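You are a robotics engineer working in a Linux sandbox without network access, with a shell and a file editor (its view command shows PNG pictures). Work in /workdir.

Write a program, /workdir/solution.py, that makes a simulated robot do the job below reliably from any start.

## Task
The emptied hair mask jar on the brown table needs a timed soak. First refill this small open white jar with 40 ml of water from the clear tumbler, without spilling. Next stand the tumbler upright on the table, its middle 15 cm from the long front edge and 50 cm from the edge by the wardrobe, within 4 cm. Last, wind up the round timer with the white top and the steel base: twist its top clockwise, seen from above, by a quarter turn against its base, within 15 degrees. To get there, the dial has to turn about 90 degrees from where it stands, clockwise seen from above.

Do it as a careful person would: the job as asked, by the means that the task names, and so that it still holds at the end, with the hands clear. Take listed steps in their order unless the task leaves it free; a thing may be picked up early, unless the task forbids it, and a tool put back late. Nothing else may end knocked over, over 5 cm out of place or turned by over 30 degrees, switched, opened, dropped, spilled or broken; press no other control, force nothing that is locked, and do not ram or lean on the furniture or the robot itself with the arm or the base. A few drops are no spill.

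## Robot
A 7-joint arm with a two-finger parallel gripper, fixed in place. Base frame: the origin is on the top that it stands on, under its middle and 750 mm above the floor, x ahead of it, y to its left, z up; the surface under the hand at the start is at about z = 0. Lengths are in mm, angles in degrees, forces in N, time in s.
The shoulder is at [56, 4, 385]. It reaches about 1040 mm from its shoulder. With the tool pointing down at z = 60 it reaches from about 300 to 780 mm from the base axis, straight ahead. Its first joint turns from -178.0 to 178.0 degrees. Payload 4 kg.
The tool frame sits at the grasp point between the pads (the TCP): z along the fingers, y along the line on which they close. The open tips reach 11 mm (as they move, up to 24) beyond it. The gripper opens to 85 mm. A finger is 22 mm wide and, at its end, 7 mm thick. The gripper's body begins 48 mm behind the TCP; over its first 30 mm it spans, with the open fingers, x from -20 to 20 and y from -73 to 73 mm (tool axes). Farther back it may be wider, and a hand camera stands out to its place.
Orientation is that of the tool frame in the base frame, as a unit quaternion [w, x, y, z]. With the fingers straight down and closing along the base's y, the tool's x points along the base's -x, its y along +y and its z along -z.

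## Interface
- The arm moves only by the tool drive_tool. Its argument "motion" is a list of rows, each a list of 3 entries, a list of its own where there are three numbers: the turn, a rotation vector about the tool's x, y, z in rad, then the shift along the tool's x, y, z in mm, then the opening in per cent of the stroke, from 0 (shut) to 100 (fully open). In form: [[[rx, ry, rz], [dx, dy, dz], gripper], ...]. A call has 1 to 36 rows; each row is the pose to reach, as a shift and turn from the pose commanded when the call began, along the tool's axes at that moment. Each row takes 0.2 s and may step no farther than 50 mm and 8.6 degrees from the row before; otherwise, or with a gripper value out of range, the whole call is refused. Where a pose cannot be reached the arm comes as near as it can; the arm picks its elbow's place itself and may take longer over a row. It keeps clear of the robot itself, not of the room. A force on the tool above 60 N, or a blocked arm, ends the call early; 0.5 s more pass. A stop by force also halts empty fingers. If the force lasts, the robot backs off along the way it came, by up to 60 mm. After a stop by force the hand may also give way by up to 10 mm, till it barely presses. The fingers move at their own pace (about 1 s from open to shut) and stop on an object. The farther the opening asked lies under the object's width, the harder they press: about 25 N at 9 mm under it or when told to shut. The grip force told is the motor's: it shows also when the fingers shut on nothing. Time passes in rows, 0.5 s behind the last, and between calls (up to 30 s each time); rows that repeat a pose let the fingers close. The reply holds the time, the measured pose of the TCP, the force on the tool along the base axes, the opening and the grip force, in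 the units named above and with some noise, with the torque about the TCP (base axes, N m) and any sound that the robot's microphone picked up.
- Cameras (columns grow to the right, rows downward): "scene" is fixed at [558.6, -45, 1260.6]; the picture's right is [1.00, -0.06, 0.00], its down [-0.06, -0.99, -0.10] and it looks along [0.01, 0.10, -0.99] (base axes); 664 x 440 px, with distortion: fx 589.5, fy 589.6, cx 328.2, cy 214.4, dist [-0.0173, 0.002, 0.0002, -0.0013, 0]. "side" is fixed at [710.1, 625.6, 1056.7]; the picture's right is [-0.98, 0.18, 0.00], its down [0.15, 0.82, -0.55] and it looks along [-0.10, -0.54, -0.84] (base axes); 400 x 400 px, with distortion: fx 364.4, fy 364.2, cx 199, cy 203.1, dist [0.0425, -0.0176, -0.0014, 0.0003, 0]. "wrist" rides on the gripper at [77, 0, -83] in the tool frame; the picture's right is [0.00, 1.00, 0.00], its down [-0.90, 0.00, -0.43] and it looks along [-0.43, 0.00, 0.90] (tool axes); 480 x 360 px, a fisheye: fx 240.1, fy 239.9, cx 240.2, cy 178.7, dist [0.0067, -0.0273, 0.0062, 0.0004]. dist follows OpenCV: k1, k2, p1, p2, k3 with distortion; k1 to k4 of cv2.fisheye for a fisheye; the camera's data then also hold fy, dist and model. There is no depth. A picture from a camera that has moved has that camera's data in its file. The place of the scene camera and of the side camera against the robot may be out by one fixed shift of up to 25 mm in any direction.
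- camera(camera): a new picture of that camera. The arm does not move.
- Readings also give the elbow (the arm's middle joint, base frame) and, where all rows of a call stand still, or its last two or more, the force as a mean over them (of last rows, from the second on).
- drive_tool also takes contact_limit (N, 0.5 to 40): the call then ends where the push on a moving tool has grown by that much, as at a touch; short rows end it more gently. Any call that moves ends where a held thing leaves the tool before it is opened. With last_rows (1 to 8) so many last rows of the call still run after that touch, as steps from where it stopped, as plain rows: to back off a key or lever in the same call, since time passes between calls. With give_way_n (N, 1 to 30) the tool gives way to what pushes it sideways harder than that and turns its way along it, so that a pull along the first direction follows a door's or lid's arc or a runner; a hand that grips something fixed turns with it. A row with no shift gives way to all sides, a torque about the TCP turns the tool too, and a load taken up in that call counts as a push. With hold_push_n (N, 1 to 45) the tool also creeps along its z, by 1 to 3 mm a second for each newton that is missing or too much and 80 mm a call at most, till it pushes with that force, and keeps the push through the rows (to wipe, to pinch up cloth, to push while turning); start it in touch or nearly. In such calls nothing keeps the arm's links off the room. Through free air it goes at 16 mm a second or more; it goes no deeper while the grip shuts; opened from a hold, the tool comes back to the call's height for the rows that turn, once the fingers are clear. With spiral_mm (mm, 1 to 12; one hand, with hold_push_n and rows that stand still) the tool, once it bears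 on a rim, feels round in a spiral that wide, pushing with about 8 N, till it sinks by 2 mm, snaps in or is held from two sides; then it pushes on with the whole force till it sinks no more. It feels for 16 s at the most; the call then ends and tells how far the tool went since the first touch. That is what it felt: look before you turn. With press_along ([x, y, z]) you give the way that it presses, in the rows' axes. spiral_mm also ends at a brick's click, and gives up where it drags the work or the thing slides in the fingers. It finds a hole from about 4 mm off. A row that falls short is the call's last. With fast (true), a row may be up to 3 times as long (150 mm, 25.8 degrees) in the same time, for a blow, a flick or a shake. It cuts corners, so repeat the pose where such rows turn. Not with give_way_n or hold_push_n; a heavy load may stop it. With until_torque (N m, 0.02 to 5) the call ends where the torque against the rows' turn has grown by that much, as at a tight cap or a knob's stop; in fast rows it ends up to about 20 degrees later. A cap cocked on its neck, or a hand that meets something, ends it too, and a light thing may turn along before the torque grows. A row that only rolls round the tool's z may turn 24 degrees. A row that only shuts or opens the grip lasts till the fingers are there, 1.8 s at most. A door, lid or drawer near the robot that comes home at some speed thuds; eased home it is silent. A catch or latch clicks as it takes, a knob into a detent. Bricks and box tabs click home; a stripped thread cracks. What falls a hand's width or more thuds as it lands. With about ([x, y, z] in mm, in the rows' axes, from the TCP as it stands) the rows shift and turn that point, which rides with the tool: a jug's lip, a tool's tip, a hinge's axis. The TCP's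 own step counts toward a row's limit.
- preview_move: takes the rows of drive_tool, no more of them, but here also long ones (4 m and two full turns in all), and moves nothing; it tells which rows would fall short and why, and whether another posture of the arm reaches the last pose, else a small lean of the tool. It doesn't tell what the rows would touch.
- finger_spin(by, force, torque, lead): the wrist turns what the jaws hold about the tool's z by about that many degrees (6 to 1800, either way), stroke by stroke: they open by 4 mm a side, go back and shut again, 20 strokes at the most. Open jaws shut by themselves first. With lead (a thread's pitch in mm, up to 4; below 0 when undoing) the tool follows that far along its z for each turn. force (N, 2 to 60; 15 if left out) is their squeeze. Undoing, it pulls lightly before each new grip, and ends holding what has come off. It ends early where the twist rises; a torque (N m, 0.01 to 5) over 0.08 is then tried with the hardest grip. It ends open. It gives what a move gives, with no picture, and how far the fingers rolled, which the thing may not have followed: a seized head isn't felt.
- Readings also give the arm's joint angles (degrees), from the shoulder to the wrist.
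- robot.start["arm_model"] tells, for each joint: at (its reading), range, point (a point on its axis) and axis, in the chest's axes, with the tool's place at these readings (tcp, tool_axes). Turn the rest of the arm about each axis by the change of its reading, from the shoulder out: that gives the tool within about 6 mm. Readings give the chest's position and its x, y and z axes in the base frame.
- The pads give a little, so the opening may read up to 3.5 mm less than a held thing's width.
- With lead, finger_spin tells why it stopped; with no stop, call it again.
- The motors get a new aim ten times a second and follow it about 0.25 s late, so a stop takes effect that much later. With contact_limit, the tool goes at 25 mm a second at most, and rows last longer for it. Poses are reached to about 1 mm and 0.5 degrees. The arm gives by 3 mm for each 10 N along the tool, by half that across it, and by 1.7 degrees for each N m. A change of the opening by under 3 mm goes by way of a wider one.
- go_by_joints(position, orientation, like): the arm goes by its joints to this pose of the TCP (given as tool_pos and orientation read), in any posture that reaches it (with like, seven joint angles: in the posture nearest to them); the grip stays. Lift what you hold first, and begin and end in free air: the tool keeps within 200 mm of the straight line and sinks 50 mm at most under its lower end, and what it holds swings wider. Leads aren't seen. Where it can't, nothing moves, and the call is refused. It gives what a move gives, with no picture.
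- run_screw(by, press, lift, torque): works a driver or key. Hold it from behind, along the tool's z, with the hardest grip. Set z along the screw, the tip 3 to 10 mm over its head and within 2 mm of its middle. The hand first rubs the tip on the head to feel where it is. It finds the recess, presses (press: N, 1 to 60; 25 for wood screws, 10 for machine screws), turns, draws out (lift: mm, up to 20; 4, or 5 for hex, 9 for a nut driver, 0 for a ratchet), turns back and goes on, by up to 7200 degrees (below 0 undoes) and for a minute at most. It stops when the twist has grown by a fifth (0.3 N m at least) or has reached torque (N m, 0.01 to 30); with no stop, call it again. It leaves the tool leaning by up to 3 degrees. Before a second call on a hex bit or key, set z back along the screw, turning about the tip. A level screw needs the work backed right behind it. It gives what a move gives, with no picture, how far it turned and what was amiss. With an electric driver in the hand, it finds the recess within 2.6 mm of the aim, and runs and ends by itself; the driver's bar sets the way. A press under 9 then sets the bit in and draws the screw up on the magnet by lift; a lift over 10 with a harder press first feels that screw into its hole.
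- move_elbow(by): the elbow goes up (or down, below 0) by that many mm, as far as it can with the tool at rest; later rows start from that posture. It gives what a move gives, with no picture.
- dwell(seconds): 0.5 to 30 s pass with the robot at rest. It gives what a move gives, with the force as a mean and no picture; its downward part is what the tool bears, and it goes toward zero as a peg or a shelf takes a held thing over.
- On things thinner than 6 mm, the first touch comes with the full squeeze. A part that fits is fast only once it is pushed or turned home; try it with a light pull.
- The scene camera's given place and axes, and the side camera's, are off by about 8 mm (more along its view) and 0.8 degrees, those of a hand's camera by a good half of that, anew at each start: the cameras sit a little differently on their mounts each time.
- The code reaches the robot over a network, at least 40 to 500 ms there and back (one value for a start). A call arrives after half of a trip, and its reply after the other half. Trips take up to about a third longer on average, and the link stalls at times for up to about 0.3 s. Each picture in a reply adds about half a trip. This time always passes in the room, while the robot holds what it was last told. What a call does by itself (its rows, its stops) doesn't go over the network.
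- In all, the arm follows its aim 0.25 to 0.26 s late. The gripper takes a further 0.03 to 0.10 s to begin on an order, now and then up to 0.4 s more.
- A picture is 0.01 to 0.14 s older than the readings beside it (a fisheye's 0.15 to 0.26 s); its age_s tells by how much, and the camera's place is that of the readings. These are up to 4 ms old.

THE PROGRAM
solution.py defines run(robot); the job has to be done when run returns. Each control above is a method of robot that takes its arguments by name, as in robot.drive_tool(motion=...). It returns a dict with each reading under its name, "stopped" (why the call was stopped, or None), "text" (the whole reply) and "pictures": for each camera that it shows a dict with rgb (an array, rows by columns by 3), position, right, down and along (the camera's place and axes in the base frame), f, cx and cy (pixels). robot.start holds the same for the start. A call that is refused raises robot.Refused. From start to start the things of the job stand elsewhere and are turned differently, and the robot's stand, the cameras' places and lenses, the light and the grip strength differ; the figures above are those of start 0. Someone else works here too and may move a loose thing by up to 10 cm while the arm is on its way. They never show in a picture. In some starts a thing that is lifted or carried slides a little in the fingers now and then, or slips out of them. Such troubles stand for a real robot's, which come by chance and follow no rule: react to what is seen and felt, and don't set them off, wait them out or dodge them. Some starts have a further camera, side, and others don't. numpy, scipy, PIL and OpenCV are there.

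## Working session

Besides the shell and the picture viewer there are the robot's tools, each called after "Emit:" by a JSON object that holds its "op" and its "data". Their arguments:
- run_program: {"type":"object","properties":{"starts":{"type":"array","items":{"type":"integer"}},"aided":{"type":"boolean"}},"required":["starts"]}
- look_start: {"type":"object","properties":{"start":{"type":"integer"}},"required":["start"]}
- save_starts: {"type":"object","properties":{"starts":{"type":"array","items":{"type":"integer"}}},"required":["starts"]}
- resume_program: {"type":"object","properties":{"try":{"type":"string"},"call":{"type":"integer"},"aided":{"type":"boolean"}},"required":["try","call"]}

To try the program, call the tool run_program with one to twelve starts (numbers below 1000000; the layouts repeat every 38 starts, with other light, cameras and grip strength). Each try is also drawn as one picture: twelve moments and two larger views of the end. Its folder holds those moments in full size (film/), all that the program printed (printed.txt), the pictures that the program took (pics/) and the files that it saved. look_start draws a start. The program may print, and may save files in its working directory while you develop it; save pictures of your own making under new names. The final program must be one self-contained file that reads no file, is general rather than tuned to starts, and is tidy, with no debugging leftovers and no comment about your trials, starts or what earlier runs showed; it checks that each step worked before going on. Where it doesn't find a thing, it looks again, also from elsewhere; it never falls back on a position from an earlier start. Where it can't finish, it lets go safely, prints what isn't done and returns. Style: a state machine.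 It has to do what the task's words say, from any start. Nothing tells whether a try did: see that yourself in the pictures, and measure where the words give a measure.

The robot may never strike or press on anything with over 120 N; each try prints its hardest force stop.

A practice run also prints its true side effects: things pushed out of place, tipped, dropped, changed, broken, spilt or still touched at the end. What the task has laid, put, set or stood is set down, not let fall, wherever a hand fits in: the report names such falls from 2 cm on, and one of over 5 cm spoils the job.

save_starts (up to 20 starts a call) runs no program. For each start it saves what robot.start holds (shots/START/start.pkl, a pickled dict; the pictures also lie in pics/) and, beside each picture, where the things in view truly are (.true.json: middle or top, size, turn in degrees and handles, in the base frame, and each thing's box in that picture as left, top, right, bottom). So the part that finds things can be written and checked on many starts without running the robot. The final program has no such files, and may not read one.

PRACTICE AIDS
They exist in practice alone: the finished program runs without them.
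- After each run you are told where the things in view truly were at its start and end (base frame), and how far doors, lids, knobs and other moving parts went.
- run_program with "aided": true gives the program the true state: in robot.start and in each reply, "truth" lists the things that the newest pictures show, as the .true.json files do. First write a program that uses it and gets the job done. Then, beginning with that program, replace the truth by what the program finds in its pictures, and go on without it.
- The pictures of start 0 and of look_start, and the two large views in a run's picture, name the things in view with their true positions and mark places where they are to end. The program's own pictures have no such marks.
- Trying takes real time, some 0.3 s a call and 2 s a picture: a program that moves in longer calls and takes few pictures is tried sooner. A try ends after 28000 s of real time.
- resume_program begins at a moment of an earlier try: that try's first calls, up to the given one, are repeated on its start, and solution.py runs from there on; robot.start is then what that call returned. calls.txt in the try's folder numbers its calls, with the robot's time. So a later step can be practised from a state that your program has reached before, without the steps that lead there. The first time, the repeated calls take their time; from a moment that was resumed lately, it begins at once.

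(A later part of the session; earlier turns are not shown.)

Emit:
{"op": "run_program", "data": {"starts": [1,2,3,4], "aided": true}}

```text
start 1: the program ran to its end; ended at 202 s after 111 calls; force stops 0; side effects: mixing glass is still touched; picture: runs/006_start1/film.png
truly, at the start (base frame, mm): tumbler middle [462.0, 23.0, 46.0], turned -71.0 degrees; hair mask jar middle [573.0, -35.0, 25.0], turned 94.0 degrees; table front strip top [510.0, -22.0, 0.0], turned 0.0 degrees; dial middle [770.0, -10.0, 103.0], turned to 0.0 degrees (shut 0.0, open 355.0); charging plug middle [405.0, 174.0, 3.0], turned -129.0 degrees; phone middle [297.0, 246.0, 5.0], turned -129.0 degrees; charging cable middle [523.0, 351.0, 12.0]; folded notice middle [206.0, 173.0, 15.0], its own corners [[242.0, 90.0, 0.0], [258.0, 110.0, 57.0], [134.0, 211.0, 57.0], [117.0, 191.0, 0.0]], 53% lying open; card wallet flap middle [480.0, 497.0, 119.0], turned to -0.0 degrees (shut 0.0, open 170.0); card wallet middle [480.0, 497.0, 112.0], turned 54.0 degrees; radio tuning knob middle [455.0, 431.0, 27.0], turned to 0.0 degrees (shut 0.0, open 270.0); trinket box lid middle [436.0, 543.0, 154.0], turned to -0.0 degrees (shut 0.0, open 105.0); radio volume knob middle [474.0, 457.0, 27.0], turned to 0.0 degrees (shut 0.0, open 270.0); sticker booklet cover middle [457.0, 529.0, 108.0], turned to -0.0 degrees (shut 0.0, open 180.0); sticker booklet middle [457.0, 529.0, 106.0], turned 54.0 degrees; trinket box middle [436.0, 543.0, 127.0], turned 54.0 degrees
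truly, at the end (base frame, mm): tumbler middle [524.0, 92.0, 47.0], turned -84.0 degrees; hair mask jar middle [573.0, -35.0, 25.0], turned 94.0 degrees; table front strip top [510.0, -22.0, 0.0], turned 0.0 degrees; dial middle [770.0, -10.0, 103.0], turned to 0.0 degrees (shut 0.0, open 355.0); charging plug middle [405.0, 174.0, 3.0], turned -129.0 degrees; dressing comb middle [728.0, 220.0, 3.0], turned 71.0 degrees; orange hair clip middle [685.0, 288.0, 1.0], turned 29.0 degrees; charging cable middle [523.0, 351.0, 12.0]; orange hair clip jaw middle [687.0, 289.0, 8.0], turned to -0.0 degrees (shut 0.0, open 26.0); phone middle [297.0, 246.0, 5.0], turned -129.0 degrees; folded hand towel middle [770.0, -10.0, 27.0], turned 0.0 degrees; kitchen timer middle [770.0, -10.0, 72.0], turned 0.0 degrees; folded notice middle [206.0, 173.0, 15.0], its own corners [[242.0, 90.0, 0.0], [258.0, 110.0, 57.0], [134.0, 211.0, 57.0], [117.0, 191.0, 0.0]], 53% lying open; radio tuning knob middle [455.0, 431.0, 27.0], turned to 0.0 degrees (shut 0.0, open 270.0); hair band middle [852.0, 225.0, 2.0]; radio volume knob middle [474.0, 457.0, 27.0], turned to 0.0 degrees (shut 0.0, open 270.0)
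truly, parts that move: dial turns from 0 (shut) to 355 (open) degrees: 0 at the start, 0 to 0 on the way, 0 at the end; card wallet flap turns from 0 (shut) to 170 (open) degrees: -0 at the start, -0 to -0 on the way, -0 at the end; radio tuning knob turns from 0 (shut) to 270 (open) degrees: 0 at the start, 0 to 0 on the way, 0 at the end; trinket box lid turns from 0 (shut) to 105 (open) degrees: -0 at the start, -0 to -0 on the way, -0 at the end; radio volume knob turns from 0 (shut) to 270 (open) degrees: 0 at the start, 0 to 0 on the way, 0 at the end; sticker booklet cover turns from 0 (shut) to 180 (open) degrees: -0 at the start, -0 to -0 on the way, -0 at the end; orange hair clip jaw turns from 0 (shut) to 26 (open) degrees: -0 at the start, -0 to -0 on the way, -0 at the end; right arm of the glasses turns from 0 (shut) to 78 (open) degrees: -0 at the start, -0 to -0 on the way, -0 at the end

start 2: the program ran to its end; ended at 153 s after 81 calls; force stops 0; side effects: none; picture: runs/006_start2/film.png
truly, at the start (base frame, mm): tumbler middle [470.0, 70.0, 46.0], turned 0.0 degrees; hair mask jar middle [522.0, -20.0, 25.0], turned -4.0 degrees; table front strip top [510.0, -22.0, 0.0], turned 0.0 degrees; dial middle [770.0, -10.0, 103.0], turned to 0.0 degrees (shut 0.0, open 355.0)
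truly, at the end (base frame, mm): tumbler middle [499.0, 68.0, 46.0], turned -4.0 degrees; hair mask jar middle [522.0, -20.0, 25.0], turned -4.0 degrees; table front strip top [510.0, -22.0, 0.0], turned 0.0 degrees; dial middle [770.0, -10.0, 103.0], turned to 0.0 degrees (shut 0.0, open 355.0); charging plug middle [405.0, 174.0, 3.0], turned -129.0 degrees; phone middle [297.0, 246.0, 5.0], turned -129.0 degrees; charging cable middle [523.0, 351.0, 12.0]; orange hair clip jaw middle [687.0, 289.0, 8.0], turned to -0.0 degrees (shut 0.0, open 26.0); orange hair clip middle [685.0, 288.0, 1.0], turned 29.0 degrees; folded notice middle [206.0, 173.0, 15.0], its own corners [[242.0, 90.0, 0.0], [258.0, 110.0, 57.0], [134.0, 211.0, 57.0], [117.0, 191.0, 0.0]], 53% lying open; dressing comb middle [728.0, 220.0, 3.0], turned 71.0 degrees; radio tuning knob middle [455.0, 431.0, 27.0], turned to 0.0 degrees (shut 0.0, open 270.0); kitchen timer middle [770.0, -10.0, 72.0], turned 0.0 degrees; folded hand towel middle [770.0, -10.0, 27.0], turned 0.0 degrees; radio volume knob middle [474.0, 457.0, 27.0], turned to 0.0 degrees (shut 0.0, open 270.0); card wallet flap middle [480.0, 497.0, 119.0], turned to -0.0 degrees (shut 0.0, open 170.0)
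truly, parts that move: dial turns from 0 (shut) to 355 (open) degrees: 0 at the start, 0 to 0 on the way, 0 at the end; trinket box lid turns from 0 (shut) to 105 (open) degrees: -0 at the start, -0 to -0 on the way, -0 at the end; card wallet flap turns from 0 (shut) to 170 (open) degrees: -0 at the start, -0 to -0 on the way, -0 at the end; sticker booklet cover turns from 0 (shut) to 180 (open) degrees: -0 at the start, -0 to -0 on the way, -0 at the end; radio tuning knob turns from 0 (shut) to 270 (open) degrees: 0 at the start, 0 to 0 on the way, 0 at the end; radio volume knob turns from 0 (shut) to 270 (open) degrees: 0 at the start, 0 to 0 on the way, 0 at the end; orange hair clip jaw turns from 0 (shut) to 26 (open) degrees: -0 at the start, -0 to -0 on the way, -0 at the end; right arm of the glasses turns from 0 (shut) to 78 (open) degrees: -0 at the start, -0 to -0 on the way, -0 at the end

start 3: the program ran to its end; ended at 135 s after 73 calls; force stops 0; side effects: none; picture: runs/006_start3/film.png
truly, at the start (base frame, mm): tumbler middle [556.0, -37.0, 46.0], turned 127.0 degrees; hair mask jar middle [537.0, 92.0, 25.0], turned 156.0 degrees; table front strip top [510.0, 28.0, 0.0], turned 0.0 degrees; dial middle [770.0, 40.0, 103.0], turned to 0.0 degrees (shut 0.0, open 355.0); kitchen timer middle [770.0, 40.0, 72.0], turned 0.0 degrees
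truly, at the end (base frame, mm): tumbler middle [377.0, 54.0, 46.0], turned 166.0 degrees; hair mask jar middle [537.0, 92.0, 25.0], turned 156.0 degrees; table front strip top [510.0, 28.0, 0.0], turned 0.0 degrees; dial middle [773.0, 39.0, 103.0], turned to 87.8 degrees (shut 0.0, open 355.0); kitchen timer middle [773.0, 39.0, 72.0], turned -3.0 degrees; folded hand towel middle [770.0, 40.0, 27.0], turned 0.0 degrees
truly, parts that move: dial turns from 0 (shut) to 355 (open) degrees: 0 at the start, 0 to 89.3 on the way, 87.8 at the end; trinket box lid turns from 0 (shut) to 105 (open) degrees: -0 at the start, -0 to -0 on the way, -0 at the end; card wallet flap turns from 0 (shut) to 170 (open) degrees: -0 at the start, -0 to -0 on the way, -0 at the end; sticker booklet cover turns from 0 (shut) to 180 (open) degrees: -0 at the start, -0 to -0 on the way, -0 at the end; radio tuning knob turns from 0 (shut) to 270 (open) degrees: 0 at the start, 0 to 0 on the way, 0 at the end; radio volume knob turns from 0 (shut) to 270 (open) degrees: 0 at the start, 0 to 0 on the way, 0 at the end; orange hair clip jaw turns from 0 (shut) to 26 (open) degrees: -0 at the start, -0 to -0 on the way, -0 at the end; pin box lid turns from 0 (shut) to 115 (open) degrees: -0 at the start, -0 to -0 on the way, -0 at the end

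start 4: the program ran to its end; ended at 382 s after 193 calls; force stops 0; side effects: mixing glass is still touched; picture: runs/006_start4/film.png
truly, at the start (base frame, mm): tumbler middle [510.0, -53.0, 46.0], turned -173.0 degrees; hair mask jar middle [559.0, 52.0, 25.0], turned 93.0 degrees; table front strip top [510.0, -22.0, 0.0], turned 0.0 degrees; dial middle [770.0, -10.0, 103.0], turned to 0.0 degrees (shut 0.0, open 355.0)
truly, at the end (base frame, mm): tumbler middle [367.0, 7.0, 47.0], turned -147.0 degrees; hair mask jar middle [559.0, 52.0, 25.0], turned 93.0 degrees; table front strip top [510.0, -22.0, 0.0], turned 0.0 degrees; dial middle [770.0, -10.0, 103.0], turned to 0.0 degrees (shut 0.0, open 355.0); charging plug middle [405.0, 174.0, 3.0], turned -129.0 degrees; folded notice middle [206.0, 173.0, 15.0], its own corners [[242.0, 90.0, 0.0], [258.0, 110.0, 57.0], [134.0, 211.0, 57.0], [117.0, 191.0, 0.0]], 53% lying open; phone middle [297.0, 246.0, 5.0], turned -129.0 degrees; charging cable middle [523.0, 351.0, 12.0]; folded hand towel middle [770.0, -10.0, 27.0], turned 0.0 degrees; kitchen timer middle [770.0, -10.0, 72.0], turned 0.0 degrees; orange hair clip middle [685.0, 288.0, 1.0], turned 29.0 degrees; orange hair clip jaw middle [687.0, 289.0, 8.0], turned to -0.0 degrees (shut 0.0, open 26.0); dressing comb middle [728.0, 220.0, 3.0], turned 71.0 degrees; radio tuning knob middle [455.0, 431.0, 27.0], turned to 0.0 degrees (shut 0.0, open 270.0)
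truly, parts that move: dial turns from 0 (shut) to 355 (open) degrees: 0 at the start, 0 to 0 on the way, 0 at the end; trinket box lid turns from 0 (shut) to 105 (open) degrees: -0 at the start, -0 to -0 on the way, -0 at the end; card wallet flap turns from 0 (shut) to 170 (open) degrees: -0 at the start, -0 to -0 on the way, -0 at the end; sticker booklet cover turns from 0 (shut) to 180 (open) degrees: -0 at the start, -0 to -0 on the way, -0 at the end; radio tuning knob turns from 0 (shut) to 270 (open) degrees: 0 at the start, 0 to 0 on the way, 0 at the end; radio volume knob turns from 0 (shut) to 270 (open) degrees: 0 at the start, 0 to 0 on the way, 0 at the end; orange hair clip jaw turns from 0 (shut) to 26 (open) degrees: -0 at the start, -0 to -0 on the way, -0 at the end
```

```bash
cd /workdir; ls; ls runs; cat dev/part1.py
```

```text
dev
pics
runs
shots
solution.py
start0
002_start1
004_start0
005_start0
006_start1
006_start2
006_start3
006_start4
"""Refill the hair mask jar, stand the tumbler at its place and wind up the timer.

All things are found in pictures of the hand camera by fitting their outlines.
Lengths are in mm, angles in degrees, volumes in ml; the table top is z = 0.
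"""
import itertools

import cv2
import numpy as np
from scipy.ndimage import gaussian_filter1d, map_coordinates
from scipy.spatial.transform import Rotation

# The job.
DOSE = 40.0
FROM_FRONT_EDGE, FROM_WARDROBE_EDGE = 150.0, 500.0
WIND = 90.0

# The things. A profile lists (height, radius) of circles that span a round body.
RIM_HEIGHT, RIM_RADIUS = 92.5, 38.9
BORE_AT_RIM, BORE_TAPER, BORE_FLOOR = 37.8, 0.055, 11.5
JAR_HEIGHT = 50.0
JAR_PROFILE = ((6.0, 29.5), (38.0, 31.7), (JAR_HEIGHT, 31.0))
DIAL_PROFILE = ((0.0, 31.0), (17.0, 30.8), (22.0, 29.0), (25.0, 25.0))
TIMER_BASE_HEIGHT, TIMER_BASE_RADIUS = 35.0, 30.5
TOWEL_HEIGHT = 60.0

# The hand, in the tool frame: the camera's mount, edges of one half of the open
# gripper as that camera sees them, and balls (x, y, z, radius) that cover the hand.
CAMERA_PLACE = np.array([76.9, 0.0, -83.6])
CAMERA_AXES = np.array([[0.0, 1.0, 0.0], [-0.9026, 0.0, -0.4305], [-0.4305, 0.0, 0.9026]])
GRIPPER_EDGES = np.array([
    [[13.5, -70.1, -56.9], [13.5, -72.9, -42.3]],
    [[13.5, -71.0, -37.4], [13.5, -66.7, -35.7]],
    [[11.0, -63.0, -36.3], [11.0, -58.0, -34.7]],
    [[7.0, -56.1, -22.4], [7.0, -56.8, -3.1]],
    [[11.0, -49.0, 0.6], [11.0, -49.4, 6.8]],
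    [[11.0, -48.5, 7.9], [11.0, -42.3, 8.0]],
    [[9.0, -41.4, 7.8], [-9.0, -43.1, 9.9]],
    [[-11.0, -42.9, 6.4], [-11.0, -42.7, -24.2]],
    [[15.0, -29.8, -46.5], [15.0, -21.3, -57.2]],
    [[8.5, -14.5, -48.0], [8.5, -7.6, -48.2]]])
HAND_BALLS = np.array([[0, 48, 0, 14], [0, -48, 0, 14], [0, 48, -18, 14], [0, -48, -18, 14],
                       [0, 55, -37, 21], [0, -55, -37, 21], [0, 50, -62, 22], [0, -50, -62, 22],
                       [0, 0, -90, 40], [0, 0, -135, 46], [0, 0, -190, 46]], float)
WRIST_BEHIND_TCP = 310.0
SHOULDER = np.array([60.0, 0.0, 385.0])
OPEN, SHUT = 100.0, 0.0
UP = np.array([0.0, 0.0, 1.0])


# ------------------------------------------------------------------------- geometry

def turn(axis, degrees):
    return Rotation.from_euler(axis, degrees, degrees=True).as_matrix()


def ahead(heading):
    return turn("z", heading)[:, 0]


def pointing(heading, pitch):
    """Tool axes with the fingers toward `heading`, `pitch` below level, the camera on top."""
    return turn("z", heading) @ turn("y", 90 + pitch) @ turn("z", 180)


def at_height(place, z):
    return np.array([place[0], place[1], z], float)


def apart(a, b):
    return float(np.hypot(a[0] - b[0], a[1] - b[1]))


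def spokes(count):
    angles = np.arange(count) * 2 * np.pi / count
    return np.column_stack([np.cos(angles), np.sin(angles), np.zeros(count)])


def grid(*axes):
    return np.stack(np.meshgrid(*axes, indexing="ij"), -1).reshape(-1, len(axes)).astype(float)


def climb(score, start, steps, halvings=5):
    """Pattern search for the nearest peak of `score`, which rates many guesses at once."""
    best = np.array(start, float)
    pattern = np.array(list(itertools.product(*[(0, -s, s) if s else (0,) for s in steps])), float)
    for _ in range(halvings):
        for _ in range(12):
            values = score(best + pattern)
            winner = int(np.argmax(values))
            best = best + pattern[winner]
            if winner == 0:
                break
        pattern /= 2
    return best, float(values[winner])


def search(score, guesses, steps, seeds=6):
    """The best peak of `score`, climbing from the best few guesses that lie apart."""
    best = (None, -1.0)
    if len(guesses) == 0:
        return best
    values = np.concatenate([score(guesses[i:i + 2000]) for i in range(0, len(guesses), 2000)])
    reach = 4 * np.array(steps, float) + 1e-6
    for _ in range(seeds):
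        seed = guesses[np.argmax(values)]
        values[(abs(guesses - seed) <= reach).all(1)] = -np.inf
        best = max(best, climb(score, seed, steps), key=lambda peak: peak[1])
    return best


# ---------------------------------------------------------------------------- water

def bore(height):
    return BORE_AT_RIM - BORE_TAPER * (RIM_HEIGHT - height)


def volume_up_to(level):
    heights = np.linspace(BORE_FLOOR, level, 50)
    return float(np.mean(np.pi * bore(heights) ** 2) * (level - BORE_FLOOR) / 1000)


def tilt_that_keeps(volume, head):
    """Tilt at which `volume` stands `head` over the tumbler's lip."""
    tilts = np.radians(np.arange(100.0, 5.0, -0.25))[:, None]
    heights = np.linspace(BORE_FLOOR, RIM_HEIGHT, 200)
    shore = BORE_AT_RIM - ((RIM_HEIGHT - heights) * np.cos(tilts) + head) / np.sin(tilts)
    cut = np.clip(shore / bore(heights), -1, 1)
    wet = bore(heights) ** 2 * (np.arccos(cut) - cut * np.sqrt(1 - cut ** 2))
    kept = wet.mean(1) * (RIM_HEIGHT - BORE_FLOOR) / 1000
    return float(np.interp(volume, kept, np.degrees(tilts[:, 0])))


# --------------------------------------------------------------------------- seeing

class View:
    """A picture of the hand camera; `shift` corrects the camera's place in the tool frame."""

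    def __init__(self, picture, shift=(0.0, 0.0, 0.0)):
        self.picture = picture
        self.axes = np.array([picture["right"], picture["down"], picture["along"]], float)
        self.tool_axes = self.axes.T @ CAMERA_AXES
        self.tool = np.array(picture["position"], float) - self.tool_axes @ CAMERA_PLACE
        self.eye = self.from_tool(CAMERA_PLACE + shift)
        rgb = cv2.GaussianBlur(np.asarray(picture["rgb"], np.float32), (0, 0), 0.7)
        self.red, self.green, self.blue = np.log(rgb + 12).transpose(2, 0, 1).copy()
        self.white = np.log(rgb.min(2) + 12)
        self.bright = np.log(rgb.max(2) + 12)
        self.brown = self.red - self.blue

    def from_tool(self, points):
        return self.tool + points @ self.tool_axes.T

    def pixels(self, points):
        lens = self.picture
        local = (points - self.eye) @ self.axes.T
        aside = np.hypot(local[..., 0], local[..., 1]) + 1e-9
        angle = np.arctan2(aside, local[..., 2])
        bent = angle * np.polyval([*lens["dist"][3::-1], 1.0], np.minimum(angle, 1.3) ** 2) / aside
        return np.stack([lens["f"] * bent * local[..., 0] + lens["cx"],
                         lens["fy"] * bent * local[..., 1] + lens["cy"]], -1)

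    def shows(self, pixels):
        """Which pixels lie in the lens's circle and clear of the open gripper."""
        u, v = pixels[..., 0] - self.picture["cx"], pixels[..., 1] - self.picture["cy"]
        free = (v < 22) | ((abs(u) < 70) & (v < 130))
        return free & (np.hypot(u, v) < 250) & (abs(u) < 234) & (v > -174)

    @staticmethod
    def sample(image, pixels):
        return map_coordinates(image, [pixels[..., 1], pixels[..., 0]], order=1, mode="nearest")

    def loop(self, points):
        """Pixels of closed curves and their outward normals in the picture."""
        pixels = self.pixels(points)
        along = np.roll(pixels, -1, -2) - np.roll(pixels, 1, -2)
        normals = np.stack([along[..., 1], -along[..., 0]], -1)
        normals /= np.linalg.norm(normals, axis=-1, keepdims=True) + 1e-9
        outward = (pixels - pixels.mean(-2, keepdims=True)) * normals
        return pixels, normals * np.sign(outward.sum((-1, -2), keepdims=True))

    def step(self, image, pixels, offsets):
        """By how much `image` rises across the pixels, in the direction of the offsets."""
        return self.sample(image, pixels + offsets) - self.sample(image, pixels - offsets)

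    def edge(self, image, pixels, normals, scale):
        """Like `step`, from -1 to 1, with a sharp peak on the edge and a wide foot."""
        return sum(np.tanh(self.step(image, pixels, w * normals) / scale) for w in (1.0, 3.0)) / 2


def find_camera_shift(picture):
    """How far the camera sits off its given place, from the outline of the open gripper."""
    view = View(picture)
    edges = np.concatenate([GRIPPER_EDGES, GRIPPER_EDGES[:, ::-1] * [1, -1, 1]])
    points = np.linspace(edges[:, 0], edges[:, 1], 5, axis=1)
    along = np.diff(view.pixels(view.from_tool(edges)), axis=1)
    normals = along[..., ::-1] * [1, -1] / np.linalg.norm(along, axis=-1, keepdims=True)

    def score(shifts):
        pixels = view.pixels(view.from_tool(points - shifts[:, None, None]))
        return view.edge(view.bright, pixels, normals, 0.8).mean((1, 2))

    span = np.arange(-12, 12.1, 1.5)
    shift, quality = search(score, grid(span, span, span), (1, 1, 1), seeds=3)
    return shift if quality > 0.35 else None


def find_edge(view, near, outward, stretch, offsets, slants):
    """The table edge that faces `outward`, as a point on it and its true outward heading.

    It is sought at `offsets` beyond `near`, over the `stretch` to the left of it.
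    """
    def score(lines):
        facing = np.radians(outward + lines[:, 1])
        out = np.column_stack([np.cos(facing), np.sin(facing), 0 * facing])[:, None]
        points = near + lines[:, :1, None] * out + stretch[:, None] * np.cross(UP, out)
        pixels = view.pixels(points)
        normals = view.pixels(points + out) - pixels
        normals /= np.linalg.norm(normals, axis=-1, keepdims=True)
        lighter = (view.edge(view.white, pixels, normals, 0.4)
                   + np.tanh(view.step(view.white, pixels, 8 * normals) / 0.4)) / 2
        seen = view.shows(pixels)
        return (lighter * seen).sum(1) / np.maximum(seen.sum(1), len(stretch) / 2)

    (offset, slant), quality = search(score, grid(offsets, slants), (2, 0.5 * (len(slants) > 1)), 3)
    if quality < 0.35:
        return None
    return near + offset * ahead(outward + slant), outward + slant


def places_in_view(view, height, spacing, near=None, reach=140.0):
    """Places at `height` that the picture shows: in the arm's working area, or around `near`."""
    low, high = ((250, -260), (920, 320)) if near is None else (near[:2] - reach, near[:2] + reach)
    places = grid(np.arange(low[0], high[0], spacing), np.arange(low[1], high[1], spacing), [height])
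    return places[view.shows(view.pixels(places))]


def rim_score(view, points):
    """How well closed curves follow a thin line that differs in colour from both its sides."""
    pixels, normals = view.loop(points)
    width = np.clip(620 / np.linalg.norm(points - view.eye, axis=-1, keepdims=True), 3, 9)
    line = 0.0
    for image, weight in ((view.red, 1.0), (view.brown, 2.0)):
        middle = sum(view.sample(image, pixels + k * width * normals) for k in (-0.25, 0.25)) / 2
        line = line + weight * ((view.sample(image, pixels + width * normals) - middle)
                                * (view.sample(image, pixels - width * normals) - middle))
    strength = np.sqrt(np.maximum(line, 0))
    return (strength / (strength + 0.15)).mean(-1)


def water_score(view, points):
    """How well closed curves follow the shore of the grey water, seen against the brown table."""
    pixels, normals = view.loop(points)
    return view.edge(view.brown, pixels, normals, 0.12).mean(-1)


def find_tumbler(view, near=None):
    """Where the tumbler stands upright: a thin rim that shows the table, with grey water below."""
    around = spokes(48)

    def score(rims):
        rims = rims[:, None]

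        def ring(image, radius, below=0.0):
            pixels = view.pixels(rims + radius * around[::4] - below * UP)
            return np.median(view.sample(image, pixels), axis=1)

        opaque = np.maximum(abs(ring(view.white, 30) - ring(view.white, 48)) - 0.2, 0)
        grey = np.clip(ring(view.brown, 50) - ring(view.brown, 18, 70), -0.15, 0.15)
        clutter = rim_score(view, rims + 47 * around[::2])
        return rim_score(view, rims + RIM_RADIUS * around) + (grey - opaque - clutter) / 2

    rim, quality = search(score, places_in_view(view, RIM_HEIGHT, 2.5, near), (1.5, 1.5, 0))
    return at_height(rim, 0) if quality > 0.3 else None


def outline_score(view, feet, profile):
    """How well white round bodies that stand at `feet` fit the picture by their outline."""
    around = spokes(40)
    circles = np.array([radius * around + height * UP for height, radius in profile])
    points = feet[:, None, None] + circles
    rays = points - view.eye
    outmost = np.argmax((rays * around).sum(-1) / np.maximum(-rays[..., 2], 1), axis=1)
    outline = np.take_along_axis(points, outmost[:, None, :, None], 1)[:, 0]
    pixels, normals = view.loop(outline)
    return view.edge(view.white, pixels, -normals, 0.6).mean(-1)


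def hollowness(view, tops):
    """0 for a closed white top, 1 for a mouth that is shaded inside its rim."""
    inner = np.concatenate([radius * spokes(12) for radius in (7, 14, 21)])
    shade = view.sample(view.white, view.pixels(tops[:, None] + inner))
    rim = view.sample(view.white, view.pixels(tops[:, None] + 28 * spokes(24)))
    return np.clip((np.percentile(rim, 75, axis=1) - np.percentile(shade, 20, axis=1)) / 0.2, 0, 1)


def white_places(view, foot_heights, profile, near):
    """Feet of round bodies whose tops would be whiter than what is around them."""
    top = profile[-1][0]
    tops = np.concatenate([places_in_view(view, z + top, 3.0, near) for z in foot_heights])
    rings = [view.sample(view.white, view.pixels(tops[:, None] + r * spokes(8))) for r in (25, 46)]
    return tops[(rings[0] - rings[1]).mean(1) > 0.15] - top * UP


def find_jar(view, near=None):
    """Where the open white jar stands."""
    def score(feet):
        closed = 1 - hollowness(view, feet + JAR_HEIGHT * UP)
        return outline_score(view, feet, JAR_PROFILE) - 0.45 * closed

    foot, quality = search(score, white_places(view, [0.0], JAR_PROFILE, near), (1.5, 1.5, 0))
    return foot if quality > 0.45 else None


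def find_dial(view, jar):
    """The middle of the lower edge of the timer's white top, on the table or on the towel."""
    heights = TIMER_BASE_HEIGHT + np.arange(0.0, TOWEL_HEIGHT + 11, 14)
    feet = white_places(view, heights, DIAL_PROFILE, None)
    feet = feet[np.linalg.norm(view.pixels(feet) - view.pixels(jar + 25 * UP), axis=1) > 25]
    foot, quality = search(lambda f: outline_score(view, f, DIAL_PROFILE), feet, (1.5, 1.5, 1.5))
    return foot if quality > 0.62 else None


def refine_dial(views, dial):
    """The dial's place by close pictures from different sides."""
    def score(feet):
        fits = [outline_score(view, feet, DIAL_PROFILE) for view in views]
        return (np.mean(fits, axis=0) + np.min(fits, axis=0)) / 2

    span = np.arange(-24, 24.1, 3)
    foot, quality = search(score, dial + grid(span, span, span), (1.5, 1.5, 1.5), seeds=3)
    return foot if quality > 0.45 else None


def unroll(view, image, middle, radius, heights):
    """The side of a cylinder, a column for each degree of heading, and which face the camera."""
    points = middle + radius * spokes(360) + np.asarray(heights)[:, None, None] * UP
    to_eye = (view.eye - points[0]) * [1, 1, 0]
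    facing = (to_eye * spokes(360)).sum(1) > 0.35 * np.linalg.norm(to_eye, axis=1)
    return view.sample(image, view.pixels(points)), facing


def details(band, size):
    return band - gaussian_filter1d(band, size, axis=-1, mode="wrap")


def find_pointer(view, dial):
    """Heading of the red pointer on the timer's base."""
    band, facing = unroll(view, view.red - view.green, dial, TIMER_BASE_RADIUS, np.arange(-11, -2))
    redness = gaussian_filter1d(band.mean(0), 1.5, mode="wrap")
    mark = (redness - np.maximum(np.roll(redness, 9), np.roll(redness, -9))) * facing
    return float(np.argmax(mark)) if mark.max() > 0.08 else None


def find_scale_turn(before, dial_before, after, dial_after, expected):
    """How far the dial's printed scale went clockwise between two pictures."""
    bands = []
    for view, dial in ((before, dial_before), (after, dial_after)):
        band, facing = unroll(view, view.white, dial, DIAL_PROFILE[0][1], np.arange(4, 16))
        bands.append(details(band, 8) * facing)
    turns = np.arange(int(expected) - 40, int(expected) + 12)
    match = [(np.roll(bands[0], -t, axis=1) * bands[1]).sum() for t in turns]
    quality = max(match) / (np.linalg.norm(bands[0]) * np.linalg.norm(bands[1]) + 1e-9)
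    return float(turns[np.argmax(match)]) if quality > 0.4 else None


def find_towel(view):
    """Points on top of the blue towel."""
    places = places_in_view(view, TOWEL_HEIGHT - 15, 12.0)
    blue = view.sample(view.brown, view.pixels(places)) < -0.5
    return places[blue] + 15 * UP


class Hold:
    """How the tumbler sits in the hand: its rim's middle and its axes (ahead, left, up)."""

    def __init__(self, rim, axes):
        self.rim, self.axes = rim, axes

    def tool_for_lip(self, lip, heading, tilt):
        """Tool pose that tips the tumbler toward `heading` with its lip at `lip`."""
        tipped = turn("z", heading) @ turn("y", tilt)
        axes = tipped @ self.axes.T
        return lip - RIM_RADIUS * tipped[:, 0] - axes @ self.rim, axes

    def tool_for_foot(self, foot, heading):
        return self.tool_for_lip(foot + RIM_HEIGHT * UP + RIM_RADIUS * ahead(heading), heading, 0)

    def balls(self):
        """Balls in the tool frame that cover the tumbler."""
        middles = np.concatenate([(bore(z) - 10) * spokes(10) + (z - RIM_HEIGHT) * UP
                                  for z in (10, 35, 60, 82)])
        return np.column_stack([self.rim + middles @ self.axes.T, np.full(len(middles), 12.0)])

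    def seen_in(self, view, upright=False):
        """The hold as the picture shows it, or None if the rim isn't between the fingers."""
        def tipped(poses):
            return self.axes @ Rotation.from_euler("xy", poses[:, 3:], degrees=True).as_matrix()

        def score(poses):
            rims = poses[:, None, :3] + RIM_RADIUS * spokes(72) @ tipped(poses).transpose(0, 2, 1)
            return rim_score(view, view.from_tool(rims))

        slide, tip = (12, 0) if upright else (24, 20)
        span = np.arange(-slide, slide + 1, 2)
        guesses = grid(span, (-1, 1), span, [0], np.arange(-tip, tip + 1, 4)) + [*self.rim, 0, 0]
        pose, quality = search(score, guesses, (1, 1, 1, tip / 10, tip / 10), seeds=3)
        return Hold(pose[:3], tipped(pose[None])[0]) if quality > 0.35 else None

    def water_in(self, view):
        """The volume of water in the upright tumbler, or None if its shore doesn't show."""
        def score(levels):
            shores = bore(levels[:, None]) * spokes(72) + (levels[:, None] - RIM_HEIGHT) * UP
            return water_score(view, view.from_tool(self.rim + shores @ self.axes.T))

        (level,), quality = search(score, grid(np.arange(BORE_FLOOR + 3, 80, 0.5)), (0.5,), seeds=1)
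        return volume_up_to(level) if quality > 0.2 else None
```

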